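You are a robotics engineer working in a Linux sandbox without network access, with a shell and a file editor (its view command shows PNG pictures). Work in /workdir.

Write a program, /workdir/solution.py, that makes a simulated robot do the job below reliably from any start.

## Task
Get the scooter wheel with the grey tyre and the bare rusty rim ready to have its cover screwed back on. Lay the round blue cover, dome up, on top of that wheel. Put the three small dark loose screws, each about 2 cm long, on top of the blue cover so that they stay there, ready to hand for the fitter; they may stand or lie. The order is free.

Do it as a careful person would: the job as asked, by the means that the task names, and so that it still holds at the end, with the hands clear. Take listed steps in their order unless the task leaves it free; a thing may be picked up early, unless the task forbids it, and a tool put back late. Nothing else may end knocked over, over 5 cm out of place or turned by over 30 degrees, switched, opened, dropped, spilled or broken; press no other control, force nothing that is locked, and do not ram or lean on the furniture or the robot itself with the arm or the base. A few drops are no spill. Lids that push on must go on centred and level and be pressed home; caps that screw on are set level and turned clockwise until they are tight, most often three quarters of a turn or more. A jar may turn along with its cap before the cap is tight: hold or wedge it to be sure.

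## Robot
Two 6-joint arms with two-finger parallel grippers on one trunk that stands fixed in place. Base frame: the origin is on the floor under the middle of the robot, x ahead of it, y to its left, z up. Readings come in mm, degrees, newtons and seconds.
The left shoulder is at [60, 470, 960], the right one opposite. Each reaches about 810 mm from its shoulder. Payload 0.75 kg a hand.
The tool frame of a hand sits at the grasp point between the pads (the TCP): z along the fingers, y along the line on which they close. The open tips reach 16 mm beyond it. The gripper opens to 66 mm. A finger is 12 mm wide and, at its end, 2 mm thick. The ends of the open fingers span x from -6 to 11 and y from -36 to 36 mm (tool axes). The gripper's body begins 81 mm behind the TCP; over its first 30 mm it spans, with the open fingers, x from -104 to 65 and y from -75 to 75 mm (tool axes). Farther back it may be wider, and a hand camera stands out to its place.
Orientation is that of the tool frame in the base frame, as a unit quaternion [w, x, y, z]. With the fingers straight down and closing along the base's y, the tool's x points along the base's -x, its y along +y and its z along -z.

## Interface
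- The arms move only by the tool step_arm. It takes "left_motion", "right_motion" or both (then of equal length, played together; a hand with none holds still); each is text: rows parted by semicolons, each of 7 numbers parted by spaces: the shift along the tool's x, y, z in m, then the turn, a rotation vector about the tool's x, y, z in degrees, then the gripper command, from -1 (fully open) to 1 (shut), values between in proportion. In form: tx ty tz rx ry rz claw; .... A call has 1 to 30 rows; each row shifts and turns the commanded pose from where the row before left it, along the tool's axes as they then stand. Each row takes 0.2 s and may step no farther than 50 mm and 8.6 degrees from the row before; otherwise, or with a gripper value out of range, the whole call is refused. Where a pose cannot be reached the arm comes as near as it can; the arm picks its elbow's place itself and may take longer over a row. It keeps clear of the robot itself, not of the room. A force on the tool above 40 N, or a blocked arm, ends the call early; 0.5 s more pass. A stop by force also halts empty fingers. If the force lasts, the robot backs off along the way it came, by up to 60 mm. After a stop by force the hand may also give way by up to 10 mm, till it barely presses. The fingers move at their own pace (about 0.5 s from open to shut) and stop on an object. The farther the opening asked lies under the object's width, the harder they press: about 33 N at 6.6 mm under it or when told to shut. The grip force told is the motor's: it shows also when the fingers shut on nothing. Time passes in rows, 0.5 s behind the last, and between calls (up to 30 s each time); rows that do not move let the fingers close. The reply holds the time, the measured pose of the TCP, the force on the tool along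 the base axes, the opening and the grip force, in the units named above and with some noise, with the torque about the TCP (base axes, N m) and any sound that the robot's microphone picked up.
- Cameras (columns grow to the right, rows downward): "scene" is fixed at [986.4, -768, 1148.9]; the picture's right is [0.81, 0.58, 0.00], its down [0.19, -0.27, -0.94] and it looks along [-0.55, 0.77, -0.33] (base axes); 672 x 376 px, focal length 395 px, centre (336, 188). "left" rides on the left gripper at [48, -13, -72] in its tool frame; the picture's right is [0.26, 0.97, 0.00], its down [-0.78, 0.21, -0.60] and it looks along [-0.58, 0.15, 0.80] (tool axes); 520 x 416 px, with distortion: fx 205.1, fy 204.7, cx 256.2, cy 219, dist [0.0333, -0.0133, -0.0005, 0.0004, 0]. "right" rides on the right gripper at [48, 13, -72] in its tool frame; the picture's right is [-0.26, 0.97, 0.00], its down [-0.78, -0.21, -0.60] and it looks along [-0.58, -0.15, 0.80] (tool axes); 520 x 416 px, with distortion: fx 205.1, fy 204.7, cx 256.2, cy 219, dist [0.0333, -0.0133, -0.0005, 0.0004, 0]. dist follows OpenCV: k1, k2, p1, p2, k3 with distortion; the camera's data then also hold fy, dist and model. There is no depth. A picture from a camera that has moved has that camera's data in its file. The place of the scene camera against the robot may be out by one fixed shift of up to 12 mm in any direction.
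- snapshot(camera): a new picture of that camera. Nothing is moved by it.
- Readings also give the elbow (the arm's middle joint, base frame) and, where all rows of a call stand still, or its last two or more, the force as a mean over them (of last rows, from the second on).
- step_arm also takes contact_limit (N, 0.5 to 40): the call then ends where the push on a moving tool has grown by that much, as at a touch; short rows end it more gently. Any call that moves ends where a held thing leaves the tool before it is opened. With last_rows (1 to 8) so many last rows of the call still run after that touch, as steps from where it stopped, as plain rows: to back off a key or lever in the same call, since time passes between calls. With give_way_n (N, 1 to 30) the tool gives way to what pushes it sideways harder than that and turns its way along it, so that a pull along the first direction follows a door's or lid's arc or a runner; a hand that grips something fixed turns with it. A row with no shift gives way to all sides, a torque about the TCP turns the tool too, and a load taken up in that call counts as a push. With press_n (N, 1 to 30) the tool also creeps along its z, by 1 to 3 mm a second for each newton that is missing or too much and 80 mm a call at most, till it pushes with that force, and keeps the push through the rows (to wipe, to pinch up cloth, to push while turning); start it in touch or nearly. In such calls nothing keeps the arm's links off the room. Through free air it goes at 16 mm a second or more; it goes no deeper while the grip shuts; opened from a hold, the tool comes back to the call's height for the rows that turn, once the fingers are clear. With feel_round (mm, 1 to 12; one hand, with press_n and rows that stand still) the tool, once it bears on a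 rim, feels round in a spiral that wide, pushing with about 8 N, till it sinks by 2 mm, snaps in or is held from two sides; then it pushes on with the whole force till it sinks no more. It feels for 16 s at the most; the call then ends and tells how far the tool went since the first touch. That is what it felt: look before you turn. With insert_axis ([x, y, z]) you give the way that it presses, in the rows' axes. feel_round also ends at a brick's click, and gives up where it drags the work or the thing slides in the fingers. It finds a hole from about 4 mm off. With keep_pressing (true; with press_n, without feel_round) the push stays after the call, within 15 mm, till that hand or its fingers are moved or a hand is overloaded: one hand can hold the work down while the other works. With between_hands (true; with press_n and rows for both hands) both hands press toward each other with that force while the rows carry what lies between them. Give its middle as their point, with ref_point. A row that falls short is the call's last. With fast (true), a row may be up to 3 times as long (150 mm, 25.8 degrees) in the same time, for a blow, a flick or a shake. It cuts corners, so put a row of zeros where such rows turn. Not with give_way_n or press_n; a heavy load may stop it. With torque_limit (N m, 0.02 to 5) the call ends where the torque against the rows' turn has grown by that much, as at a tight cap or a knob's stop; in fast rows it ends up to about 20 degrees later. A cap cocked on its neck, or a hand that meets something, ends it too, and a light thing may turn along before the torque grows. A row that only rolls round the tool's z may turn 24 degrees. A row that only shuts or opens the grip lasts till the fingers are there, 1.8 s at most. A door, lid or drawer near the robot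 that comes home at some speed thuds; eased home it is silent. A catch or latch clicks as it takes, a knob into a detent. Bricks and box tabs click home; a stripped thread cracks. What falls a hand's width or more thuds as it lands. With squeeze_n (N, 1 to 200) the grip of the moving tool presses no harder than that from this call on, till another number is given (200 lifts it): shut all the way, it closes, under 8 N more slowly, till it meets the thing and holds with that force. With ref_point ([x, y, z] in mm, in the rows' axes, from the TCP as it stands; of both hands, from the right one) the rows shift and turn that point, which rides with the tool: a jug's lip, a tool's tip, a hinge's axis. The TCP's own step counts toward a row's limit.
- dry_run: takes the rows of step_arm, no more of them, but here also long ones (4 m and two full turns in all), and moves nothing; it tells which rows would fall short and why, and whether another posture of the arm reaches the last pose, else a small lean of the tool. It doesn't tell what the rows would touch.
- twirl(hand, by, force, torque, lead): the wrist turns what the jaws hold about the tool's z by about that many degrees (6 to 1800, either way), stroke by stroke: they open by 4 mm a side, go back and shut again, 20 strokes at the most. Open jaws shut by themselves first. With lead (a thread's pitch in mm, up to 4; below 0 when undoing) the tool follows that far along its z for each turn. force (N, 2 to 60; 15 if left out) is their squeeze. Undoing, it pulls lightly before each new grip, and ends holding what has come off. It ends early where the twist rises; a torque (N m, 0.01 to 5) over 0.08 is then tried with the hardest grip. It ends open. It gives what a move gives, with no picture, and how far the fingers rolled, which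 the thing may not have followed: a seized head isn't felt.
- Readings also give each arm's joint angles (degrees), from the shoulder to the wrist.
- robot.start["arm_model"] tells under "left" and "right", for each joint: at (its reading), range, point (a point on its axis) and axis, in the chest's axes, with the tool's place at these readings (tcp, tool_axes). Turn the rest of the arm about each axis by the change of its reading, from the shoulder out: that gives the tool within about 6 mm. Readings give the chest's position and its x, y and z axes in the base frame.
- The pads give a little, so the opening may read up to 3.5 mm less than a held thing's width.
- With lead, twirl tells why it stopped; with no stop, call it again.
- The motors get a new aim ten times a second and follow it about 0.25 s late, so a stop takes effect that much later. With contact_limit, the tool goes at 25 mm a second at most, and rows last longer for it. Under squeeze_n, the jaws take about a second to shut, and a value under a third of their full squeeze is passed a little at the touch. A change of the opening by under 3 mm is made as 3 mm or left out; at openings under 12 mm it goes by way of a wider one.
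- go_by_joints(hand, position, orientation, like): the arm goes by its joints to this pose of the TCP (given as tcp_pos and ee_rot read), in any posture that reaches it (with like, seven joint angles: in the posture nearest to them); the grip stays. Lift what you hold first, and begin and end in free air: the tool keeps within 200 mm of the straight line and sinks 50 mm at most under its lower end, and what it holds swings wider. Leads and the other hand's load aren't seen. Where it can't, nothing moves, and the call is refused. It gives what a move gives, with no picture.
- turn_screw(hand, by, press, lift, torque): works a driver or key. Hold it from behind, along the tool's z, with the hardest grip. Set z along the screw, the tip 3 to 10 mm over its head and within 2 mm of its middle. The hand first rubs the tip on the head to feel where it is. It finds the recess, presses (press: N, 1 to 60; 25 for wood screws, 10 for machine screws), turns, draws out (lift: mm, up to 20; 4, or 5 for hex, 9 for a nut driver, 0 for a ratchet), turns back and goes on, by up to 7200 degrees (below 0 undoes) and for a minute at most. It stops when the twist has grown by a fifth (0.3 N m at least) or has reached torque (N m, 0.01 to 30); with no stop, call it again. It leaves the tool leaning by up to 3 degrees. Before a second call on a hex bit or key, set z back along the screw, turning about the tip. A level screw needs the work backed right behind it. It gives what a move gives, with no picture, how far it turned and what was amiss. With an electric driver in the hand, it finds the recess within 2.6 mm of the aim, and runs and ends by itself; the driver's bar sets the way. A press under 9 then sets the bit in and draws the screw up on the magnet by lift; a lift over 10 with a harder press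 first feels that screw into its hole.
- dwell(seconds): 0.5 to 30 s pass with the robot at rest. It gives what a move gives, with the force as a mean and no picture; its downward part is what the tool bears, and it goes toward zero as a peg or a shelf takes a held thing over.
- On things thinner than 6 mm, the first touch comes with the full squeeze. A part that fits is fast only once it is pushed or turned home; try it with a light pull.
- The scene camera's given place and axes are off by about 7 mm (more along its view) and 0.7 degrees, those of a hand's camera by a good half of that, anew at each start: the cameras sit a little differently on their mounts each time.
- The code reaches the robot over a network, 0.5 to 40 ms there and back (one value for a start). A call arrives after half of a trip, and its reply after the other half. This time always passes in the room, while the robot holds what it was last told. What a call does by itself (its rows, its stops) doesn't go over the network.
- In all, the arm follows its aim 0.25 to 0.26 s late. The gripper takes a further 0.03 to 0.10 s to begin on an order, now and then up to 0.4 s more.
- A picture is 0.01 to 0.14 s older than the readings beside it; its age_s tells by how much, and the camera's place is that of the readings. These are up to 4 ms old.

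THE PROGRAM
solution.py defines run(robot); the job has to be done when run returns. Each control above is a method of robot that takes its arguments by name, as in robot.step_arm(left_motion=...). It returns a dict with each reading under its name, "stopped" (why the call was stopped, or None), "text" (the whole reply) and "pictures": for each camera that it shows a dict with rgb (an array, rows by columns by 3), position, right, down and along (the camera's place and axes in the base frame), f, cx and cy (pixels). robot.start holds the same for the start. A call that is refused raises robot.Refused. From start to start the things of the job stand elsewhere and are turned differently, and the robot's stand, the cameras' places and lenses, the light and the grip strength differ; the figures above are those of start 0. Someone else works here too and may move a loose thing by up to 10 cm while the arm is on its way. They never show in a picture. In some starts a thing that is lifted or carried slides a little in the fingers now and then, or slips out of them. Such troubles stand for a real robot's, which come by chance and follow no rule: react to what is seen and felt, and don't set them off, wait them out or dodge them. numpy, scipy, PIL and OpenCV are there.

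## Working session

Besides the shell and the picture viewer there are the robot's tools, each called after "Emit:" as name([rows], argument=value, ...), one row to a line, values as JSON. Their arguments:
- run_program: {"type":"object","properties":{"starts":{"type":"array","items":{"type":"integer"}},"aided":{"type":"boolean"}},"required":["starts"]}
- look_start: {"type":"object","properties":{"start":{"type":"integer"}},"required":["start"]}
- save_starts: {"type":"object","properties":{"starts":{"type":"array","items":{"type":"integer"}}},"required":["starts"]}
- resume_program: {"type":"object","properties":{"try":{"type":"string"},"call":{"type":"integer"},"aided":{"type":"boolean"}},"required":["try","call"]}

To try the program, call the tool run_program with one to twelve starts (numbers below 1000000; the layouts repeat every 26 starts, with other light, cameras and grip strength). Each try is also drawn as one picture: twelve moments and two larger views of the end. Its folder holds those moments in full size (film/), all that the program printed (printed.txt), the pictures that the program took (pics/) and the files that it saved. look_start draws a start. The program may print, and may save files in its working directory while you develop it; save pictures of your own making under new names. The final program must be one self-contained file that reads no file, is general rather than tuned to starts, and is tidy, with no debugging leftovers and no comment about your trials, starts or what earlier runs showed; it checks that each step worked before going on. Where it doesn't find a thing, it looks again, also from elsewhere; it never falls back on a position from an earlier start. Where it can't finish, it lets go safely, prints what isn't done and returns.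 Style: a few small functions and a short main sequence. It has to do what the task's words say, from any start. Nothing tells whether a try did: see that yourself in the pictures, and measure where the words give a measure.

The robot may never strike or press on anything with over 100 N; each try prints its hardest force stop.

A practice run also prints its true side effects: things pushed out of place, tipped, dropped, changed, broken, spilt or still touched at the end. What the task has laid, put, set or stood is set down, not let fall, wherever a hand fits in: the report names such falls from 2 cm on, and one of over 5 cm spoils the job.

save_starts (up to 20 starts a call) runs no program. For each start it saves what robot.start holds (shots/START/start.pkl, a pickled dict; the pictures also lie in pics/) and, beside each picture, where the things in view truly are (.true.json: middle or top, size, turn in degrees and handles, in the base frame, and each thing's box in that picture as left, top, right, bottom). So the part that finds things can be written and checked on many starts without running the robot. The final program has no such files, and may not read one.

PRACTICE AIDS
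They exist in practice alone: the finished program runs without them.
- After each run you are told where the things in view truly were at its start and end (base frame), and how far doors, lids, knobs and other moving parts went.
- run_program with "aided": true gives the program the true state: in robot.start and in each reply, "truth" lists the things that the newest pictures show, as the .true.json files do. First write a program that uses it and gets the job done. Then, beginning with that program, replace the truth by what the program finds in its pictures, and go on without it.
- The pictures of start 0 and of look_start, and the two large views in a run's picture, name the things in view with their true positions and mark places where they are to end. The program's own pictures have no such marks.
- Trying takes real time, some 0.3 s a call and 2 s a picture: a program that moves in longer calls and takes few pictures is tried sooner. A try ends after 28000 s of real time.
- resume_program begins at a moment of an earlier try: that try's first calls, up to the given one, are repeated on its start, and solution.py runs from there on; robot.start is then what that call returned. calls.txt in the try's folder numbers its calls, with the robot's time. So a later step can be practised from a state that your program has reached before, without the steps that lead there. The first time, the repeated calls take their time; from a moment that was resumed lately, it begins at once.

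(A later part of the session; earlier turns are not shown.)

View /workdir/dev/z.png

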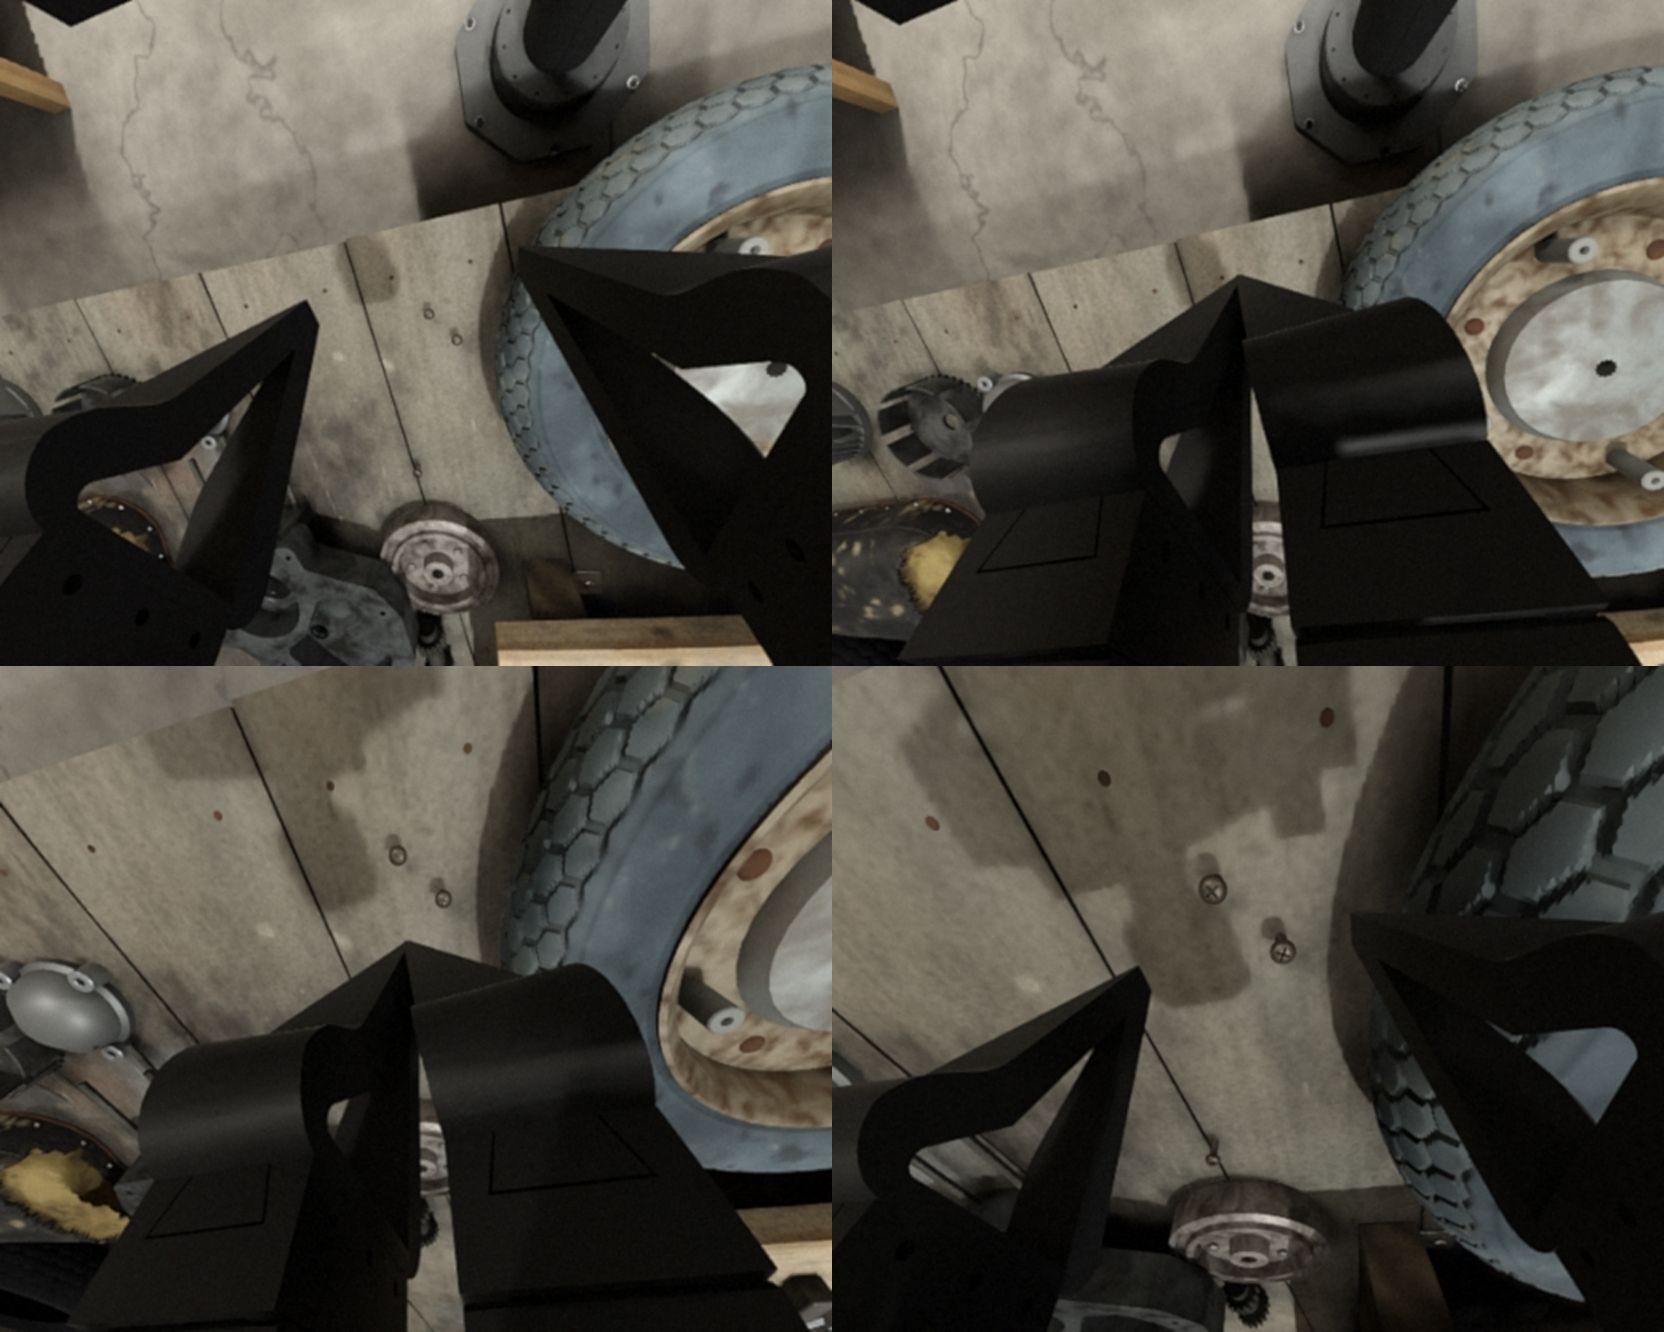

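```bash
cd /workdir; cat > dev/kin.py <<'E'
import numpy as np, pickle
from scipy.spatial.transform import Rotation as Rot
def R_of(q): return Rot.from_quat([q[1],q[2],q[3],q[0]]).as_matrix()
def q_of(R):
    q=Rot.from_matrix(R).as_quat(); return [float(q[3]),float(q[0]),float(q[1]),float(q[2])]
def rotv(v): return Rot.from_rotvec(v,degrees=True).as_matrix()
def vecr(R): return Rot.from_matrix(R).as_rotvec(degrees=True)
DOWN=np.diag([-1.,1,-1])
def ori(yaw=0,lean=0,roll=0):
    return rotv([0,0,yaw])@rotv([0,-lean,0])@DOWN@rotv([0,0,roll])
J=[0,1,3,4,5,6]
class Kin:
    def __init__(s,start,hand):
        m=start['arm_model'][hand]; c=np.array(start['chest position'])
        s.at=np.array(m['at'])[J]; s.pt=np.array(m['point'])[J]+c; s.ax=np.array(m['axis'])[J]
        s.ax/=np.linalg.norm(s.ax,axis=1)[:,None]
        s.rng=np.array(m['range'])[J]; s.p0=np.array(m['tcp'])+c
        s.R0=Rot.from_matrix(np.array(m['tool_axes']).T).as_matrix()
    def fk(s,q,jac=False):
        R=np.eye(3); t=np.zeros(3); A=[];P=[]
        for a,p,d in zip(s.ax,s.pt,np.asarray(q)-s.at):
            A.append(R@a);P.append(R@p+t)
            Q=rotv(a*d); t=t+R@(p-Q@p); R=R@Q
        p=R@s.p0+t; R=R@s.R0
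        if jac:
            A=np.array(A);P=np.array(P)
            return p,R,np.vstack([np.radians(np.cross(A,p-P)).T,A.T]),P
        return p,R
    def ik(s,p,R,q):
        q=np.array(q,float)
        for i in range(100):
            pp,RR,Jm,_=s.fk(q,True)
            e=np.r_[p-pp,vecr(R@RR.T)]
            if np.abs(e).max()<1e-3: break
            d=np.linalg.solve(Jm.T@Jm+1e-3*np.eye(6),Jm.T@e)
            q=np.clip(q+d*min(1,15/np.abs(d).max()),s.rng[:,0],s.rng[:,1])
        return q,np.abs(e).max()
E
cat > dev/t1.py <<'E'
import sys; sys.path.insert(0,'dev')
from kin import *
np.set_printoptions(precision=1,suppress=True,linewidth=200)
st=pickle.load(open('shots/0/start.pkl','rb'))
K=Kin(st,'right');L=Kin(st,'left')
print(K.fk([18.4, 25.8, 68.6, 5.9, 105.5, 19.0]))
print(np.linalg.norm(K.pt[2]-K.pt[1]),np.linalg.norm(K.pt[4]-K.pt[2]),np.linalg.norm(K.p0-K.pt[4]))
print(K.ik(np.array([450,-320,1000.]),ori(0,-20),K.at))
for p in [(692,-338,736),(688,-279,736),(338,-335,736),(570,30,840),(540,0,840),(470,-70,840)]:
    az=np.degrees(np.arctan2(p[1]+470,p[0]-60))
    for lean in (0,10,20,30,35,40,45):
        q,e=K.ik(np.array(p,float),ori(az,lean),K.at); print(p,lean,q,round(e,1))
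print('left')
for c in [(500,340),(600,240),(500,240),(600,340)]:
  for az in (-35,-50,-65):
   for roll in (90,-90):
    d=np.array([np.cos(np.radians(az)),np.sin(np.radians(az)),0])
    p=np.array([*c,893.])-122*d
    best=[]
    for q0 in ([0,20,140,0,-60,roll],[0,20,140,-60,-60,roll],[0,20,140,60,-60,roll]):
        q,e=L.ik(p,ori(az,90,roll),q0); best.append((e,q))
    e,q=min(best,key=lambda x:round(x[0],1)); print(c,az,roll,q,round(e,1),L.fk(q,True)[3][4])
E
python3 dev/t1.py
```

```text
(array([ 448. , -320.2,  994.3]), array([[-0.9, -0. , -0.4],
       [ 0. ,  1. , -0. ],
       [ 0.4, -0. , -0.9]]))
305.8411352320025 299.91367091214767 199.70986455355686
(array([ 18.1,  25.5,  67.9,   6.4, 105.7,  18.8]), np.float64(3.308009855627638e-05))
(692, -338, 736) 0 [11.8 70.   3.3  0.  90.8 -0. ] 114.1
(692, -338, 736) 10 [11.8 70.  14.  -0.  75.9 -0. ] 30.2
(692, -338, 736) 20 [11.8 65.3 45.8 -0.  49.  -0. ] 0.0
(692, -338, 736) 30 [11.8 59.2 61.6 -0.  29.2 -0. ] 0.0
(692, -338, 736) 35 [11.8 57.5 67.4 -0.  20.2 -0. ] 0.0
(692, -338, 736) 40 [11.8 56.4 72.2 -0.  11.4 -0. ] 0.0
(692, -338, 736) 45 [11.8 56.  76.1 -0.2  2.9  0.1] 0.0
(688, -279, 736) 0 [16.9 70.   2.   0.  90.9 -0. ] 130.7
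(688, -279, 736) 10 [16.9 70.   2.  -0.  87.9 -0. ] 175.8
(688, -279, 736) 20 [16.9 69.  38.1 -0.  53.  -0. ] 0.0
(688, -279, 736) 30 [16.9 61.6 56.6 -0.  31.9 -0. ] 0.0
(688, -279, 736) 35 [16.9 59.6 62.9 -0.  22.6 -0. ] 0.0
(688, -279, 736) 40 [16.9 58.3 68.1 -0.  13.7 -0. ] 0.0
(688, -279, 736) 45 [16.9 57.7 72.3 -0.1  5.1  0. ] 0.0
(338, -335, 736) 0 [ 25.9  25.  129.7  -0.   25.4  -0. ] 0.0
(338, -335, 736) 10 [ 25.9  22.6 137.1  -0.   10.3  -0. ] 0.0
(338, -335, 736) 20 [ 25.9  22.3 143.8   0.   -6.1  -0.1] 0.0
(338, -335, 736) 30 [ 25.9  24.8 149.6   0.  -24.3  -0. ] 0.0
(338, -335, 736) 35 [ 25.9  27.2 152.    0.  -34.1  -0. ] 0.0
(338, -335, 736) 40 [ 25.9  30.6 153.9   0.  -44.4  -0. ] 0.0
(338, -335, 736) 45 [  25.9   34.5  155.3 -175.    54.6  175. ] 13.1
(570, 30, 840) 0 [44.4 70.   2.   0.  95.9  0. ] 60.4
(570, 30, 840) 10 [44.4 70.   2.   0.  87.5 -0. ] 64.3
(570, 30, 840) 20 [44.4 70.   6.4 -0.  76.5 -0. ] 52.2
(570, 30, 840) 30 [44.4 70.  14.3 -0.  63.3 -0. ] 101.3
(570, 30, 840) 35 [44.4 67.7 25.1 -0.  52.2 -0. ] 0.0
(570, 30, 840) 40 [44.4 61.3 40.  -0.  38.8 -0. ] 0.0
(570, 30, 840) 45 [44.4 58.  48.8 -0.  28.2 -0. ] 0.0
(540, 0, 840) 0 [44.4 70.   2.4  0.  98.2 -0. ] 53.2
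(540, 0, 840) 10 [44.4 70.   6.5 -0.  87.7 -0. ] 37.7
(540, 0, 840) 20 [44.4 70.   9.1 -0.  77.2 -0. ] 18.9
(540, 0, 840) 30 [44.4 55.2 48.3 -0.  46.6 -0. ] 0.0
(540, 0, 840) 35 [44.4 51.9 56.6 -0.  36.6 -0. ] 0.0
(540, 0, 840) 40 [44.4 49.6 63.2 -0.  27.2 -0. ] 0.0
(540, 0, 840) 45 [44.4 48.  68.8 -0.  18.3 -0. ] 0.0
(470, -70, 840) 0 [44.3 53.7 45.8  0.  80.5 -0. ] 0.0
(470, -70, 840) 10 [44.3 44.8 63.6 -0.  61.7 -0. ] 0.0
(470, -70, 840) 20 [44.3 38.7 76.9 -0.  44.5 -0. ] 0.0
(470, -70, 840) 30 [44.3 34.6 87.7 -0.  27.8 -0. ] 0.0
(470, -70, 840) 35 [44.3 33.3 92.3 -0.  19.5 -0. ] 0.0
(470, -70, 840) 40 [44.3 32.4 96.5 -0.  11.1 -0. ] 0.0
(470, -70, 840) 45 [ 44.3  32.  100.2  -0.1   2.8   0.1] 0.0
left
(500, 340) -35 90 [-17.2  29.3 153.4 -52.2 -91.6 -92.1] 0.0 [236.5 524.6 893. ]
(500, 340) -35 -90 [-17.2  29.2 153.4 -52.3 -91.6  87.9] 0.0 [236.5 524.6 893.1]
(500, 340) -50 90 [-26.6  30.7 138.5 -76.7 -87.5 -79.5] 0.0 [293.2 586.5 893. ]
(500, 340) -50 -90 [-26.6  30.7 138.5 -76.8 -87.5 100.5] 0.0 [293.3 586.5 893.1]
(500, 340) -65 90 [-28.   35.9 120.5 -92.7 -91.2 -66.5] 0.0 [364.  631.6 893. ]
(500, 340) -65 -90 [-28.   35.9 120.5 -92.8 -91.2 113.5] 0.0 [364.1 631.6 893.1]
(600, 240) -35 90 [  9.3  31.6 134.4 -26.3 -77.5 -83.9] 0.0 [336.5 424.6 893. ]
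(600, 240) -35 -90 [  9.3  31.6 134.4 -26.4 -77.5  96.1] 0.0 [336.5 424.6 893.1]
(600, 240) -50 90 [ -2.8  35.1 122.9 -54.9 -76.9 -72.2] 0.0 [393.2 486.5 893. ]
(600, 240) -50 -90 [ -2.8  35.1 122.9 -55.  -76.9 107.8] 0.0 [393.3 486.5 893.1]
(600, 240) -65 90 [ -8.7  41.8 105.  -76.2 -81.1 -57.9] 0.0 [464.  531.6 893. ]
(600, 240) -65 -90 [ -8.7  41.8 105.  -76.3 -81.2 122.1] 0.0 [464.1 531.6 893.1]
(500, 240) -35 90 [ 14.4  29.3 153.8 -20.6 -92.9 -91.2] 0.0 [236.5 424.6 893. ]
(500, 240) -35 -90 [ 14.4  29.3 153.8 -20.7 -92.9  88.9] 0.0 [236.5 424.6 893.1]
(500, 240) -50 90 [ -4.1  29.7 143.9 -54.2 -86.2 -84.9] 0.0 [293.2 486.5 893. ]
(500, 240) -50 -90 [ -4.1  29.7 143.9 -54.3 -86.2  95.2] 0.0 [293.3 486.5 893.1]
(500, 240) -65 90 [-11.5  33.5 128.  -77.1 -85.7 -72. ] 0.0 [364.1 531.6 893. ]
(500, 240) -65 -90 [-11.5  33.4 128.  -77.2 -85.7 108. ] 0.0 [364.1 531.6 893.1]
(600, 340) -35 90 [-11.2  31.7 134.1 -47.  -80.2 -79.7] 0.0 [336.5 524.6 893. ]
(600, 340) -35 -90 [-11.2  31.7 134.1 -47.1 -80.2 100.3] 0.0 [336.5 524.6 893.1]
(600, 340) -50 90 [-19.3  36.6 118.5 -71.  -81.4 -66.6] 0.0 [393.2 586.5 893. ]
(600, 340) -50 -90 [-19.3  36.6 118.5 -71.1 -81.4 113.4] 0.0 [393.3 586.5 893.1]
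(600, 340) -65 90 [-21.8  44.7  98.  -87.4 -88.  -52.8] 0.0 [464.  631.6 893. ]
(600, 340) -65 -90 [-21.8  44.7  98.  -87.5 -88.1 127.3] 0.0 [464.1 631.6 893.1]
```

```bash
cd /workdir; cat > dev/lib.py <<'E'
LOG=[]
class Arm:
    def __init__(s,robot,hand):
        s.robot=robot; s.hand=hand; s.kin=Kin(robot.start,hand); s.r=robot.start
        s.p,s.R=s.pose(); s.grip=-1
    def pose(s): return np.array(s.r[s.hand+'_tcp_pos']),R_of(s.r[s.hand+'_ee_rot'])
    def q(s): return np.array(s.r[s.hand+'_joint angles'])[J]
    def rec(s,tag,r):
        s.r=r; h=s.hand
        LOG.append(dict(tag=tag,hand=h,p=s.p.copy(),R=s.R.copy(),r=r))
        p,R=s.pose()
        print(tag,h,r['time'],'cmd',s.p.round(1),'err',(p-s.p).round(1),vecr(R@s.R.T).round(1),'F',r[h+'_contact_force'],'gap',r[h+'_finger_gap'],r['stopped'] or '')
    def jump(s,p,R,like=None):
        kw={} if like is None else dict(like=like)
        try: r=s.robot.go_by_joints(hand=s.hand,position=[float(v) for v in p],orientation=q_of(R),**kw)
        except s.robot.Refused as e: print('refused',p,e); return
        s.p,s.R=np.array(p,float),R; s.rec('jump',r)
    def rows(s,p,R,step=25,turn=6,n=None):
        p=np.array(p,float); v=vecr(s.R.T@R)
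        n=n or int(max(1,np.ceil(np.linalg.norm(p-s.p)/step),np.ceil(np.linalg.norm(v)/turn)))
        out=[]
        for i in range(n):
            Ri=s.R@rotv(v*i/n)
            out.append(' '.join(f'{x:.6f}' for x in [*(Ri.T@(p-s.p)/n/1000),*(v/n),s.grip]))
        return out
    def move(s,p,R=None,grip=None,step=25,turn=6,n=None,rest=0,tag='move',**kw):
        R=s.R if R is None else R
        if grip is not None: s.grip=grip
        rows=s.rows(p,R,step,turn,n)+[f'0 0 0 0 0 0 {s.grip}']*rest
        for i in range(0,len(rows),30):
            r=s.robot.step_arm(**{s.hand+'_motion':';'.join(rows[i:i+30])},**kw)
            if r['stopped']: break
        s.p,s.R=np.array(p,float),R; s.rec(tag,r); return r
    def snap(s,cam=None):
        r=s.robot.snapshot(camera=cam or s.hand)
        LOG.append(dict(tag='snap',hand=cam or s.hand,p=s.p.copy(),R=s.R.copy(),r=s.r,pic=r['pictures'][cam or s.hand],truth=r.get('truth')))
        return r['pictures'][cam or s.hand]
def run(robot):
    np.set_printoptions(precision=1,suppress=True,linewidth=200)
    LOG.append(dict(tag='start',r=robot.start))
    try: main(robot)
    finally: pickle.dump(LOG,open('log.pkl','wb'))
def things(r,name): 
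    t=r['truth']; t=t['things'] if isinstance(t,dict) else t
    return [np.array(x['centre']) for x in t if x['name']==name]
def azim(p,hand): return np.degrees(np.arctan2(p[1]-(470 if hand=='left' else -470),p[0]-60))
E
cat > dev/e1.py <<'E'
def main(robot):
    print(robot.start['truth'])
    A=Arm(robot,'right'); B=Arm(robot,'left')
    W=things(robot.start,'scooter wheel')[0]; C=things(robot.start,'wheel cover')[0]; S=things(robot.start,'cover screw')
    A.jump([400,-330,1020],ori(20,0))
    print(robot.dry_run(right_motion='0 0 0.01 0 0 0 -1'))
    print(robot.dry_run(right_motion='0 0 -0.5 0 0 0 -1'))
    A.move(A.p,rest=2); A.snap()
    def at(p,lean,yaw=None,roll=0):
        A.move(p,ori(azim(p,'right') if yaw is None else yaw,lean,roll),rest=2); A.snap()
    y=W[1]-330
    for p,l in [((400,y,920),0),((480,y,920),0),((560,y,920),5),((620,y,900),20),((520,y,880),20),((420,y,880),20),((380,y,850),35),((480,y,850),35),((580,y,850),35),((580,y,800),35),((480,y-30,800),35),((400,y-30,800),35),((400,y-30,800),10),((480,y-30,800),10),((480,y,950),10)]:
        at(p,l)
    for d,l in [((-100,-150,200),10),((-120,-120,160),25),((-60,-60,130),35),((-30,-30,100),38),((-120,-150,200),20)]:
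        at(W+d,l)
    A.move([330,-380,1020],ori(20,0))
    B.jump([380,500,1050],ori(0,0))
    def bt(p,lean,yaw=None,roll=0):
        B.move(p,ori(azim(p,'left') if yaw is None else yaw,lean,roll),rest=2); B.snap()
    for d,l in [((-130,60,170),0),((-70,30,150),10),((-140,-100,150),0),((-170,-200,120),10),((-130,-200,70),25),((-170,-100,150),10),((-160,130,130),20)]:
        bt(C+d,l)
    d=np.array([np.cos(np.radians(-50)),np.sin(np.radians(-50)),0])
    bt(C-d*200+[0,0,100],50,-50,45)
    bt(C-d*180+[0,0,60],70,-50,90)
    bt(C-d*175+[0,0,20],85,-50,90)
    bt(C-d*175+[0,0,-5],90,-50,90)
    B.snap('scene')
E
cat dev/kin.py dev/lib.py dev/e1.py > solution.py
```

```text
(no output)
```

Emit:
run_program(starts=[0,3,5], aided=true)

```text
start 0: the program ran to its end; ended at 66 s after 70 calls; force stops 0; side effects: none; picture: runs/004_start0/film.png
truly, at the start (base frame, mm): wheel cover middle [600.0, 240.0, 901.0], turned -90.0 degrees; scooter wheel middle [570.0, -70.0, 767.0], turned -90.0 degrees; cover screw middle [518.0, -319.0, 730.0], turned 62.0 degrees; cover screw middle [485.0, -344.0, 730.0], turned 30.0 degrees; cover screw middle [678.0, -394.0, 730.0], turned -140.0 degrees; old engine middle [786.0, 744.0, 852.0], turned -90.0 degrees; spark plug middle [741.0, 551.0, 926.0], turned -90.0 degrees
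truly, at the end (base frame, mm): wheel cover middle [600.0, 240.0, 901.0], turned -90.0 degrees; scooter wheel middle [570.0, -70.0, 767.0], turned -90.0 degrees; cover screw middle [518.0, -319.0, 730.0], turned 62.0 degrees; cover screw middle [485.0, -344.0, 730.0], turned 30.0 degrees; cover screw middle [678.0, -394.0, 730.0], turned -140.0 degrees; grease tin middle [600.0, 240.0, 809.0], turned -90.0 degrees; spark plug middle [741.0, 551.0, 926.0], turned -90.0 degrees
.1 cmd [ 480. -430.  800.] err [ -4.2   2.  -13.5] [-0.1  2.2  0.2] F [12.4, 1.3, -8.7] gap 65.9 
move right 23.9 cmd [ 400. -430.  800.] err [ -2.6  -2.1 -10.9] [-0.4  1.8  0. ] F [11.5, 0.9, -9.4] gap 65.9 
move right 25.9 cmd [ 400. -430.  800.] err [-4.6 -2.2 -3.5] [-0.3  0.7  0.2] F [-12.6, -2.7, 1.8] gap 65.9 
move right 27.7 cmd [ 480. -430.  800.] err [-6.5  0.1 -5.3] [-0.4  0.9  0.2] F [-14.1, -0.2, 2.1] gap 65.9 
move right 30.1 cmd [ 480. -400.  950.] err [ -2.2  -2.6 -19.3] [-0.6  2.6 -0.3] F [-3.7, -0.8, -9.0] gap 65.9 
move right 32.6 cmd [ 470. -220.  967.] err [-1.9 -3.8 -7.4] [-0.4  0.6 -0.1] F [-14.3, -8.8, -3.8] gap 65.9 
move right 34.2 cmd [ 450. -190.  927.] err [ -2.   -2.3 -20.5] [-1.4  2.  -0.1] F [14.8, 10.3, -1.3] gap 65.9 
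move right 36.0 cmd [ 510. -130.  897.] err [-3.5 -4.2 -9.6] [-1.3  1.3 -0. ] F [-11.8, -9.9, 1.9] gap 65.9 
move right 37.6 cmd [ 540. -100.  867.] err [ -4.3  -5.6 -11.6] [-1.2  1.4 -0. ] F [-13.8, -10.1, 3.5] gap 65.9 
move right 40.2 cmd [ 450. -220.  967.] err [ -1.2   3.1 -17.2] [-1.2  1.6  0.1] F [12.3, 8.9, -2.0] gap 65.9 
move right 42.6 cmd [ 330. -380. 1020.] err [ 1.3  2.  -8.1] [-0.2  0.9  0.1] F [13.0, 5.8, 2.7] gap 65.9 
jump left 43.9 cmd [ 380.  500. 1050.] err [ 2.1  1.6 -9.3] [-0.3  1.6  0.2] F [13.5, 2.9, 4.4] gap 65.9 
move left 46.6 cmd [ 470.  300. 1071.] err [-0.2  0.2 -6.5] [0.4 1.  0.3] F [-16.8, 7.3, -9.3] gap 65.9 
move left 48.2 cmd [ 530.  270. 1051.] err [-2.8 -0.3 -6.7] [ 0.5  1.2 -0.1] F [-9.8, 5.8, -2.8] gap 65.9 
move left 50.4 cmd [ 460.  140. 1051.] err [ 0.7  2.5 -9.1] [0.7 0.7 0.4] F [-20.3, 17.8, -11.5] gap 65.9 
move left 52.4 cmd [ 430.   40. 1021.] err [  0.6   1.4 -10.2] [0.8 0.8 0.2] F [-18.4, 21.7, -9.0] gap 65.9 
move left 54.0 cmd [470.  40. 971.] err [ -1.6  -0.8 -30.2] [ 2.1  2.  -0.2] F [17.8, -19.5, 0.3] gap 65.9 
move left 56.2 cmd [ 430.  140. 1051.] err [  0.5  -4.1 -22.6] [ 1.4  1.4 -0.2] F [14.5, -15.0, 3.7] gap 65.9 
move left 59.1 cmd [ 440.  370. 1031.] err [  0.9   0.7 -12.5] [ 0.6  2.2 -0. ] F [14.5, -3.8, 4.1] gap 65.9 
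move left 62.9 cmd [ 471.4  393.2 1001. ] err [-3.5 -0.1 -5.1] [-0.   0.6 -0.2] F [-9.6, -3.4, -0.1] gap 65.9 
move left 64.5 cmd [484.3 377.9 961. ] err [-8.1  8.1 22. ] [-5.1 24.3 12.5] F [-1.2, -2.5, 4.3] gap 65.9 
move left 65.3 cmd [487.5 374.1 921. ] err [-11.3  11.9  61.9] [ 5.2 35.   9.7] F [-0.2, -0.4, 4.6] gap 65.9 
move left 66.1 cmd [487.5 374.1 896. ] err [-11.8  11.7  86.2] [ 8.2 38.6  8.7] F [3.4, 0.9, 5.2] gap 65.9

start 3: the program ran to its end; ended at 65 s after 70 calls; force stops 0; side effects: none; picture: runs/004_start3/film.png
truly, at the start (base frame, mm): wheel cover middle [550.0, 340.0, 901.0], turned -90.0 degrees; scooter wheel middle [520.0, 30.0, 767.0], turned -90.0 degrees; cover screw middle [464.0, -218.0, 730.0], turned -165.0 degrees; cover screw middle [432.0, -213.0, 730.0], turned -40.0 degrees; cover screw middle [522.0, -285.0, 730.0], turned 138.0 degrees; spark plug middle [691.0, 651.0, 926.0], turned -90.0 degrees; old engine middle [736.0, 844.0, 852.0], turned -90.0 degrees
truly, at the end (base frame, mm): wheel cover middle [550.0, 340.0, 901.0], turned -90.0 degrees; scooter wheel middle [520.0, 30.0, 767.0], turned -90.0 degrees; cover screw middle [464.0, -218.0, 730.0], turned -165.0 degrees; cover screw middle [432.0, -213.0, 730.0], turned -40.0 degrees; cover screw middle [522.0, -285.0, 730.0], turned 138.0 degrees; grease tin middle [550.0, 340.0, 809.0], turned -90.0 degrees; spark plug middle [691.0, 651.0, 926.0], turned -90.0 degrees; clutch cover middle [506.0, -567.0, 740.0], turned -90.0 degrees
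5.7] gap 65.9 
move right 21.5 cmd [ 480. -330.  800.] err [ -5.   -2.4 -15.3] [-0.7  2.3 -0.1] F [12.6, 3.8, -7.8] gap 65.9 
move right 23.3 cmd [ 400. -330.  800.] err [ -3.8  -1.9 -11.2] [-0.7  1.7 -0.2] F [11.6, 3.8, -9.4] gap 65.9 
move right 25.2 cmd [ 400. -330.  800.] err [-4.5 -2.5 -3.4] [-0.3  0.6 -0.2] F [-11.9, -4.2, 2.5] gap 65.9 
move right 27.0 cmd [ 480. -330.  800.] err [-3.7 -1.4 -5.4] [-0.3  0.6  0. ] F [-14.9, -5.2, 1.6] gap 65.9 
move right 29.3 cmd [ 480. -300.  950.] err [ -3.5  -3.1 -23.1] [-0.9  2.6 -0.1] F [-0.5, 0.5, -8.2] gap 65.9 
move right 31.9 cmd [ 420. -120.  967.] err [-2.6 -3.6 -5. ] [-0.6  0.6 -0.2] F [-14.4, -13.6, -4.3] gap 65.9 
move right 33.4 cmd [400. -90. 927.] err [ -0.5  -3.2 -20.9] [-2.   1.6 -0.2] F [13.6, 13.8, -0.9] gap 65.9 
move right 35.2 cmd [460. -30. 897.] err [-3.9 -2.6 -9.3] [-1.1  1.   0.2] F [-10.4, -10.7, 2.0] gap 65.9 
move right 36.7 cmd [490.   0. 867.] err [ -4.   -3.5 -10.3] [-0.9  0.9 -0.1] F [-10.7, -12.4, 3.1] gap 65.9 
move right 39.2 cmd [ 400. -120.  967.] err [ -0.7   1.6 -19.1] [-1.4  1.3  0.2] F [12.1, 14.5, -1.2] gap 65.9 
move right 42.0 cmd [ 330. -380. 1020.] err [ 2.3  1.8 -7.2] [0.  1.1 0. ] F [12.6, 4.2, 2.2] gap 65.9 
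jump left 43.5 cmd [ 380.  500. 1050.] err [ 3.7  2.1 -8.3] [-0.3  1.3 -0.1] F [14.2, 1.7, 3.1] gap 65.9 
move left 45.4 cmd [ 420.  400. 1071.] err [-0.8  0.3 -5.4] [0.2 0.7 0.2] F [-13.8, 3.9, -8.8] gap 65.9 
move left 46.9 cmd [ 480.  370. 1051.] err [-1.6  1.3 -6. ] [0.2 1.1 0.3] F [-6.6, 2.1, -0.4] gap 65.9 
move left 49.1 cmd [ 410.  240. 1051.] err [ 0.3  3.2 -6.2] [0.3 0.5 0.3] F [-15.1, 10.5, -8.5] gap 65.9 
move left 51.0 cmd [ 380.  140. 1021.] err [ 0.7  3.1 -0.9] [0.4 0.4 0.1] F [1.6, -0.8, 4.9] gap 65.9 
move left 52.6 cmd [420. 140. 971.] err [ -1.8   0.3 -15.4] [ 1.3  1.5 -0.2] F [10.5, -10.6, 3.5] gap 65.9 
move left 54.7 cmd [ 380.  240. 1051.] err [ -0.7  -0.3 -18.2] [ 1.4  2.1 -0.3] F [-1.0, 0.4, -9.2] gap 65.9 
move left 57.6 cmd [ 390.  470. 1031.] err [-1.4 -0.7 -6.2] [ 0.3  1.6 -0.3] F [12.8, -1.5, 6.1] gap 65.9 
move left 61.8 cmd [ 421.4  493.2 1001. ] err [-3.3 -1.4 -5. ] [ 0.1  1.  -0.1] F [-9.6, -7.8, -3.4] gap 65.9 
move left 63.1 cmd [434.3 477.9 961. ] err [-8.6  9.2 26.4] [-6.6 28.1 14.6] F [2.5, 1.2, 6.1] gap 65.9 
move left 63.9 cmd [437.5 474.1 921. ] err [-11.8  13.1  66.1] [ 3.5 39.1 11.3] F [1.7, 2.5, 6.0] gap 65.9 
move left 64.6 cmd [437.5 474.1 896. ] err [-12.3  12.   90.5] [ 6.7 42.7 10. ] F [4.0, 2.2, 5.6] gap 65.9

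start 5: the program ran to its end; ended at 65 s after 70 calls; force stops 0; side effects: none; picture: runs/004_start5/film.png
truly, at the start (base frame, mm): wheel cover middle [550.0, 340.0, 901.0], turned -90.0 degrees; scooter wheel middle [520.0, 30.0, 767.0], turned -90.0 degrees; cover screw middle [474.0, -223.0, 730.0], turned -5.0 degrees; cover screw middle [381.0, -235.0, 730.0], turned -51.0 degrees; cover screw middle [546.0, -300.0, 730.0], turned -104.0 degrees; spark plug middle [691.0, 651.0, 926.0], turned -90.0 degrees; old engine middle [736.0, 844.0, 852.0], turned -90.0 degrees
truly, at the end (base frame, mm): wheel cover middle [550.0, 340.0, 901.0], turned -90.0 degrees; scooter wheel middle [520.0, 30.0, 767.0], turned -90.0 degrees; cover screw middle [474.0, -223.0, 730.0], turned -5.0 degrees; cover screw middle [381.0, -235.0, 730.0], turned -51.0 degrees; cover screw middle [546.0, -300.0, 730.0], turned -104.0 degrees; grease tin middle [550.0, 340.0, 809.0], turned -90.0 degrees; spark plug middle [691.0, 651.0, 926.0], turned -90.0 degrees; clutch cover middle [506.0, -567.0, 740.0], turned -90.0 degrees; clutch bell middle [509.0, -687.0, 740.0], turned -90.0 degrees
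p 66.0 
move right 21.4 cmd [ 480. -330.  800.] err [ -5.5  -2.  -14.5] [-0.6  2.1 -0. ] F [12.1, 4.5, -8.2] gap 66.0 
move right 23.2 cmd [ 400. -330.  800.] err [ -3.9  -1.9 -10.1] [-0.8  1.6 -0. ] F [10.1, 3.8, -8.6] gap 66.0 
move right 25.1 cmd [ 400. -330.  800.] err [-4.9 -1.8 -2.5] [-0.1  0.6  0.1] F [-10.8, -4.2, 1.9] gap 66.0 
move right 26.9 cmd [ 480. -330.  800.] err [-5.5  1.4 -4.7] [-0.3  1.   0.2] F [-14.9, -3.8, 1.9] gap 66.0 
move right 29.2 cmd [ 480. -300.  950.] err [ -4.6  -2.8 -20.7] [-1.1  2.9 -0.3] F [-2.0, -0.6, -9.0] gap 66.0 
move right 31.8 cmd [ 420. -120.  967.] err [-0.4 -3.4 -6.2] [-0.7  0.8 -0.1] F [-13.0, -14.3, -5.1] gap 66.0 
move right 33.3 cmd [400. -90. 927.] err [ -1.   -2.1 -20.8] [-2.   1.8 -0.1] F [12.7, 12.7, -1.2] gap 66.0 
move right 35.1 cmd [460. -30. 897.] err [ -5.4  -3.6 -10.4] [-1.3  1.2  0.2] F [-13.2, -12.6, 2.1] gap 66.0 
move right 36.6 cmd [490.   0. 867.] err [ -6.   -4.4 -10.7] [-1.3  1.1  0.2] F [-14.3, -12.6, 2.3] gap 66.0 
move right 39.2 cmd [ 400. -120.  967.] err [ -0.2   1.2 -17.6] [-1.5  1.4  0.3] F [12.7, 13.2, -0.9] gap 66.0 
move right 41.9 cmd [ 330. -380. 1020.] err [ 3.2  1.1 -7.8] [-0.2  1.4  0.1] F [11.7, 4.9, 2.6] gap 66.0 
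jump left 43.3 cmd [ 380.  500. 1050.] err [ 2.   2.3 -8.9] [-0.2  2.2  0.1] F [14.0, 2.0, 5.5] gap 66.0 
move left 45.3 cmd [ 420.  400. 1071.] err [-0.1  2.8 -3.7] [ 0.2  0.8 -0. ] F [-13.7, 3.8, -7.3] gap 66.0 
move left 47.0 cmd [ 480.  370. 1051.] err [-2.4  1.7 -5.7] [0.2 1.1 0.1] F [-12.5, 4.5, -5.2] gap 66.0 
move left 49.2 cmd [ 410.  240. 1051.] err [-0.3  2.6 -5.5] [0.3 0.6 0.3] F [-13.7, 9.1, -8.3] gap 66.0 
move left 51.1 cmd [ 380.  140. 1021.] err [ 0.2  1.  -0.8] [0.5 0.4 0.2] F [1.0, 0.2, 6.2] gap 66.0 
move left 52.6 cmd [420. 140. 971.] err [ -1.6   0.1 -16.7] [1.5 1.6 0.2] F [13.3, -11.8, 1.0] gap 66.0 
move left 54.8 cmd [ 380.  240. 1051.] err [ -0.5  -1.8 -16.6] [ 1.6  1.9 -0.2] F [-0.1, -2.3, -8.5] gap 66.0 
move left 57.8 cmd [ 390.  470. 1031.] err [ 0.6 -0.8 -8. ] [ 0.2  1.6 -0.1] F [12.3, -1.7, 5.3] gap 66.0 
move left 61.9 cmd [ 421.4  493.2 1001. ] err [-3.1 -0.8 -5.1] [ 0.2  0.8 -0.2] F [-8.7, -8.0, -2.2] gap 66.0 
move left 63.2 cmd [434.3 477.9 961. ] err [-8.1  8.5 26.6] [-6.5 27.8 14.4] F [2.2, 0.9, 5.6] gap 66.0 
move left 64.0 cmd [437.5 474.1 921. ] err [-11.4  12.4  66.4] [ 3.5 38.7 11. ] F [1.7, 0.5, 5.9] gap 66.0 
move left 64.7 cmd [437.5 474.1 896. ] err [-12.2  12.2  89.8] [ 6.6 42.7  9.9] F [2.9, 1.3, 5.1] gap 66.0
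```

```bash
cd /workdir; head -c 2500 runs/004_start0/printed.txt | tail -c 1500; python3 -c "
import pickle
L=pickle.load(open('runs/004_start0/log.pkl','rb'))
for e in [x for x in L if x['tag']=='move'][-4:]:
    print([l for l in e['r']['text'].split('\n') if not l.startswith(('right','chest'))])
"
```

```text
p right 1.4 cmd [ 400. -330. 1020.] err [ 0.2  1.7 -5.6] [-0.4  1.   0. ] F [9.6, 4.7, 5.3] gap 65.9 
{'stopped': None, 'text': 'every row is in reach', 'every row is in reach': '', 'truth': [{'name': 'wheel cover', 'centre': [600.0, 240.0, 901.0], 'size': [267.0, 267.0, 20.0], 'yaw': -90.0, 'tilt': 0, 'foot_top_z': [891.0, 911.0]}, {'name': 'scooter wheel', 'centre': [570.0, -70.0, 767.0], 'size': [434.0, 434.0, 94.0], 'yaw': -90.0, 'tilt': 0, 'foot_top_z': [720.0, 814.0]}, {'name': 'cover screw', 'centre': [518.0, -319.0, 730.0], 'size': [12.0, 12.0, 20.0], 'yaw': 62.0, 'tilt': 0, 'foot_top_z': [720.0, 740.0]}, {'name': 'cover screw', 'centre': [485.0, -344.0, 730.0], 'size': [12.0, 12.0, 20.0], 'yaw': 30.0, 'tilt': 0, 'foot_top_z': [720.0, 740.0]}, {'name': 'cover screw', 'centre': [678.0, -394.0, 730.0], 'size': [12.0, 12.0, 20.0], 'yaw': -140.0, 'tilt': 0, 'foot_top_z': [720.0, 740.0]}, {'name': 'old engine', 'centre': [786.0, 744.0, 852.0], 'size': [566.0, 553.0, 263.0], 'yaw': -90.0, 'tilt': 0, 'foot_top_z': [720.0, 984.0]}, {'name': 'spark plug', 'centre': [741.0, 551.0, 926.0], 'size': [24.0, 21.0, 64.0], 'yaw': -90.0, 'tilt': 0, 'foot_top_z': [894.0, 957.0]}], 'pictures': {}}
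{'stopped': None, 'text': 'right hand would fall short: row 1 (row 1: joint 5 at its end (1 is at the shoulder); short by 304.0 mm and 0.0 degrees; no clear posture reaches the last pose from here)', 'right hand would fall short': 'row 1 (row 1: joint 5 at its end (1 is at the shoulder); short ['time: 62.9', 'left_tcp_pos: [467.9, 393.1, 995.9]', 'left_ee_rot: [0.419, 0.669, 0.613, -0.023]', 'left_contact_force: [-9.6, -3.4, -0.1]', 'left_mean force: [-10.52, -3.23, -1.41]', 'left_moment: [0.27, -0.12, 0.15]', 'left_finger_gap: 65.9', 'left_grip_force: 0.1', 'left_joint angles: [-7.4, -2.3, 0.0, 119.5, 58.6, 49.1, -137.5]', 'left_elbow: [106.9, 476.0, 1261.9]', "left joints allow a turn about the tool's z of: [30.0, -310.0]"]
['time: 64.5', 'left_tcp_pos: [476.2, 386.0, 983.0]', 'left_ee_rot: [0.477, 0.734, 0.477, 0.075]', 'left_contact_force: [-1.2, -2.5, 4.3]', 'left_moment: [0.19, 0.0, 0.11]', 'left_finger_gap: 65.9', 'left_grip_force: 0.1', 'left_joint angles: [-7.8, -0.1, 0.0, 124.7, 76.5, 46.1, -175.1]', 'left_elbow: [119.1, 478.1, 1260.1]', 'left hand out of reach, approached as far as the arm can: row 5 (row 5: joint 6 at its end (1 is at the shoulder); short by 7.0 mm and 6.0 degrees)', "left joints allow a turn about the tool's z of: [0.0, -350.0]"]
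['time: 65.3', 'left_tcp_pos: [476.2, 386.0, 982.9]', 'left_ee_rot: [0.477, 0.734, 0.477, 0.075]', 'left_contact_force: [-0.2, -0.4, 4.6]', 'left_moment: [0.17, 0.03, 0.01]', 'left_finger_gap: 65.9', 'left_grip_force: 0.1', 'left_joint angles: [-7.8, 0.0, 0.0, 124.7, 76.5, 46.1, -175.1]', 'left_elbow: [119.1, 478.1, 1260.1]', 'left hand out of reach, approached as far as the arm can: row 1 (row 1: joint 6 at its end (1 is at the shoulder); short by 13.0 mm and 5.0 degrees)', "left joints allow a turn about the tool's z of: [0.0, -350.0]"]
['time: 66.1', 'left_tcp_pos: [475.7, 385.8, 982.2]', 'left_ee_rot: [0.479, 0.732, 0.479, 0.074]', 'left_contact_force: [3.4, 0.9, 5.2]', 'left_moment: [-0.05, 0.11, -0.27]', 'left_finger_gap: 65.9', 'left_grip_force: 0.0', 'left_joint angles: [-7.8, 0.0, 0.0, 125.0, 77.0, 46.0, -175.3]', 'left_elbow: [119.1, 478.1, 1260.1]', 'left hand out of reach, approached as far as the arm can: row 1 (row 1: joint 6 at its end (1 is at the shoulder); short by 26.0 mm and 5.0 degrees)', "left joints allow a turn about the tool's z of: [0.0, -350.0]"]
```

View /workdir/runs/004_start0/film.png

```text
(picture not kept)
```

```bash
cd /workdir; cat > dev/t2.py <<'E'
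import sys; sys.path.insert(0,'dev')
from kin import *
np.set_printoptions(precision=1,suppress=True,linewidth=200,sign=' ')
for run in ('004_start0',):
    L=pickle.load(open(f'runs/{run}/log.pkl','rb')); st=L[0]['r']
    K={h:Kin(st,h) for h in ('left','right')}; prev={}
    for e in L[1:]:
        if e['tag']=='snap': continue
        h=e['hand']; q=np.array(e['r'][h+'_joint angles'])[J]
        qc,_=K[h].ik(e['p'],e['R'],q)
        d=qc-prev.get(h,qc); prev[h]=qc
        print(h[0],' '.join(f'{v:6.1f}' for v in q),'|',' '.join(f'{a:5.2f}{"+" if b>0.3 else "-" if b<-0.3 else "."}' for a,b in zip(q-qc,d)), (K[h].fk(q)[0]-e['r'][h+'_tcp_pos']))
E
python3 dev/t2.py
```

```text
r   22.6    3.0   95.1    0.0   83.0    2.6 |  0.21.  0.96. -0.14. -0.00.  0.23.  0.25. [-0.  -0.2  0.1]
r   22.5    3.0   95.2    0.0   82.8    2.5 |  0.11.  0.96. -0.04. -0.00.  0.03.  0.15. [ 0.3  0.1  0.2]
r   11.8    4.2  112.6   -0.2   63.6    0.2 |  0.15-  0.34+ -0.43+ -0.20.  0.44-  0.23- [-0.3 -0.1 -0.4]
r    9.8   17.7   94.5   -0.2   68.7    0.0 |  0.32-  0.35+  0.56- -0.20. -0.06+  0.03. [ 0.4 -0.1  0.1]
r    8.0   29.2   76.7   -0.1   70.4   -0.2 |  0.02-  0.32+  1.11- -0.10. -0.17+ -0.17. [-0.1 -0.7 -0.3]
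r    7.3   32.9   76.1    0.0   52.7   -0.1 |  0.16-  0.48+  0.33.  0.00.  0.85- -0.07. [ 0.4  0.2  0. ]
r    8.3   19.3  105.4    0.2   37.9   -0.4 | -0.37+  2.34- -0.31+  0.21.  0.53- -0.37. [ 0.1 -0.   0.2]
r   10.6    3.0  127.9    0.3   31.1   -0.7 | -0.42+  1.58- -0.18+  0.31.  0.55- -0.68. [-0.1 -0.1  0.1]
r   12.0   -1.7  148.6    2.5   -0.1   -2.8 | -0.36+  0.96- -0.13+  1.75+  0.93- -2.03- [ 0.2  0.1  0.3]
r    9.7   11.1  129.3   -1.2    5.5    0.9 |  0.22- -0.24+  0.90- -1.10-  0.19+  0.84+ [ 0.3 -0.5  0.4]
r    7.9   25.0  106.5    0.5   14.4   -0.3 |  0.22-  0.02+  1.39-  0.52. -0.55+ -0.29. [ 0.3 -0.5  0.2]
r    7.8   31.6  106.5    1.8    8.0   -1.7 |  0.12.  0.11+  0.49+  1.84.  0.45- -1.70. [-0.2  0.   0.3]
r    5.7   21.5  129.7   -1.5   -3.9    1.5 |  0.24-  1.96- -0.57+ -1.58.  0.86-  1.61. [ 0.  -0.2  0. ]
r    6.5   13.3  146.6    0.6  -13.1   -0.9 | -0.23+  1.97- -0.47+  0.55.  0.25- -0.83. [ 0.1 -0.   0.5]
r    6.5   13.9  130.3   -0.3   26.5   -0.2 | -0.23.  0.23+  0.58- -0.29. -0.16+ -0.18. [ 0.3 -0.1  0.1]
r    5.7   24.2  112.3   -0.4   34.4    0.3 |  0.25-  0.23+  0.95- -0.40. -0.33+  0.33. [ 0.1  0.3 -0.2]
r    9.2   11.8  100.2   -0.1   60.7    0.0 | -0.28+  2.32-  0.31- -0.10.  0.02+  0.03. [ 0.1 -0.1  0.4]
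r   31.1   18.7   84.5    0.1   67.6   -0.3 | -0.28+  0.12+  1.21-  0.10. -0.57+ -0.27. [-0.1  0.2 -0.1]
r   35.6   15.3  103.0    0.1   39.2   -0.2 | -0.09+  2.24-  0.21+  0.10.  0.01- -0.17. [-0.   0.2  0.5]
r   37.0   26.6   92.7   -0.3   27.5    0.0 | -0.08+  0.47+  0.46- -0.29.  0.83-  0.03. [-0.  -0.1  0.4]
r   37.5   35.6   85.0   -0.1   23.4   -0.1 | -0.14+  0.43+  0.91- -0.09.  0.61- -0.07. [-0.6 -0.1 -0.3]
r   33.2   11.8   97.9   -0.4   52.3    0.6 |  0.53-  2.11- -0.08+ -0.40. -0.07+  0.63. [-0.  -0.1  0.7]
r   18.6  -12.2  112.6    0.1   80.6   -1.5 |  0.15-  1.24-  0.35+  0.10. -0.64+  0.09- [ 0.1 -0.4  0.1]
l   -5.7   -5.5  100.1    0.2   87.1   -5.6 | -0.33.  1.62.  0.06.  0.21. -0.03. -0.19. [ 0.1 -0.2 -0.2]
l   22.5   18.0   64.9    0.0   98.1    0.2 | -0.01+  0.53+  0.52-  0.00. -0.09+  0.25+ [ 0.1 -0.1 -0.3]
l   23.2   24.9   58.5   -0.1   87.9    0.1 |  0.16+  0.37+  0.61- -0.10.  0.28-  0.15. [ 0.5  0.1 -0.3]
l   39.3   38.3   35.6   -0.1  107.2    0.1 | -0.22+ -0.18+  2.14- -0.10. -0.90+  0.15. [-0.3  0.1  0.1]
l   49.1   41.2   37.0    0.1   93.1    0.0 | -0.18+  0.57+  0.91+  0.10. -0.22-  0.05. [-0.   0.2 -0.4]
l   46.5   35.3   63.2    0.1   59.5   -0.2 |  0.14-  2.87-  0.05+  0.10.  0.04- -0.15. [-0.  -0.1  0.1]
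l   42.1   22.9   64.6   -0.1   84.6    0.0 |  0.38-  2.04-  0.93+ -0.10. -0.92+  0.05. [-0.1 -0.2 -0. ]
l   14.6   -4.2  104.7    0.1   61.7   -0.3 | -0.13-  1.74- -0.01+  0.10.  0.43- -0.24. [-0.2 -0.3  0.2]
l   -7.4   -2.3  119.5   58.6   49.1 -137.5 | -0.02-  0.14+  0.79+  0.02+  0.04- -0.32- [-0.  -0.3 -0.6]
l   -7.8   -0.1  124.7   76.5   46.1 -175.1 |  1.88- -8.50+ -3.68+ -21.29+ -8.79+ -0.10- [-0.1 -0.5  0.5]
l   -7.8    0.0  124.7   76.5   46.1 -175.1 |  2.91- -24.06+ -5.91+ -38.40+ -27.14+ -0.10. [-0.1 -0.5 -0.1]
l   -7.8    0.0  125.0   77.0   46.0 -175.3 |  3.03. -32.47+ -4.40- -40.96+ -35.23+ -0.30. [-0.1 -0.4 -0.3]
```

```bash
cd /workdir; cat > dev/view.py <<'E'
import sys,pickle,cv2,numpy as np
def proj(pic,P):
    A=np.array([pic['right'],pic['down'],pic['along']]); v=(np.atleast_2d(P)-pic['position'])@A.T
    K=np.array([[pic['f'],0,pic['cx']],[0,pic.get('fy',pic['f']),pic['cy']],[0,0,1]])
    return cv2.projectPoints(v,np.zeros(3),np.zeros(3),K,np.array(pic.get('dist',np.zeros(5)),float))[0][:,0],v[:,2]
def circle(c,r,z,n=90):
    a=np.linspace(0,2*np.pi,n); return np.c_[c[0]+r*np.cos(a),c[1]+r*np.sin(a),np.full(n,z)]
def grid(ims,cols):
    h=max(i.shape[0] for i in ims); w=max(i.shape[1] for i in ims)
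    ims=[cv2.copyMakeBorder(i,0,h-i.shape[0],0,w-i.shape[1],0) for i in ims]
    while len(ims)%cols: ims.append(np.zeros_like(ims[0]))
    return np.vstack([np.hstack(ims[i:i+cols]) for i in range(0,len(ims),cols)])
if __name__=='__main__':
    L=pickle.load(open(f'runs/{sys.argv[1]}/log.pkl','rb')); S=[e for e in L if e['tag']=='snap']
    idx=eval(sys.argv[2]); cols=int(sys.argv[3]); sc=float(sys.argv[4]) if len(sys.argv)>4 else 1
    ims=[]
    for i in idx:
        e=S[i]; im=cv2.resize(e['pic']['rgb'],None,fx=sc,fy=sc,interpolation=cv2.INTER_CUBIC if sc>1 else cv2.INTER_AREA)
        for t in (e.get('truth') or []) if len(sys.argv)<6 else []:
            c=np.array(t['centre'])
            P={'cover screw':[c+[0,0,8]],'wheel cover':circle(c,133.5,c[2]-10),'scooter wheel':circle(c,128,805)}.get(t['name'])
            if P is None: continue
            uv,z=proj(e['pic'],np.array(P))
            for (u,v),zz in zip(uv,z):
                if zz>10 and abs(u)<2000 and abs(v)<2000: cv2.circle(im,(int(u*sc),int(v*sc)),1,(255,0,0),-1)
        cv2.putText(im,str(i),(5,20),0,.7,(255,255,0),2); ims.append(im)
    cv2.imwrite('dev/z.png',grid(ims,cols)[:,:,::-1])
E
python3 dev/view.py 004_start0 "[1,2,3,4,5,8,9,10,14,16,17,18,19,21,22,24]" 4 0.95
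```

```text
(no output)
```

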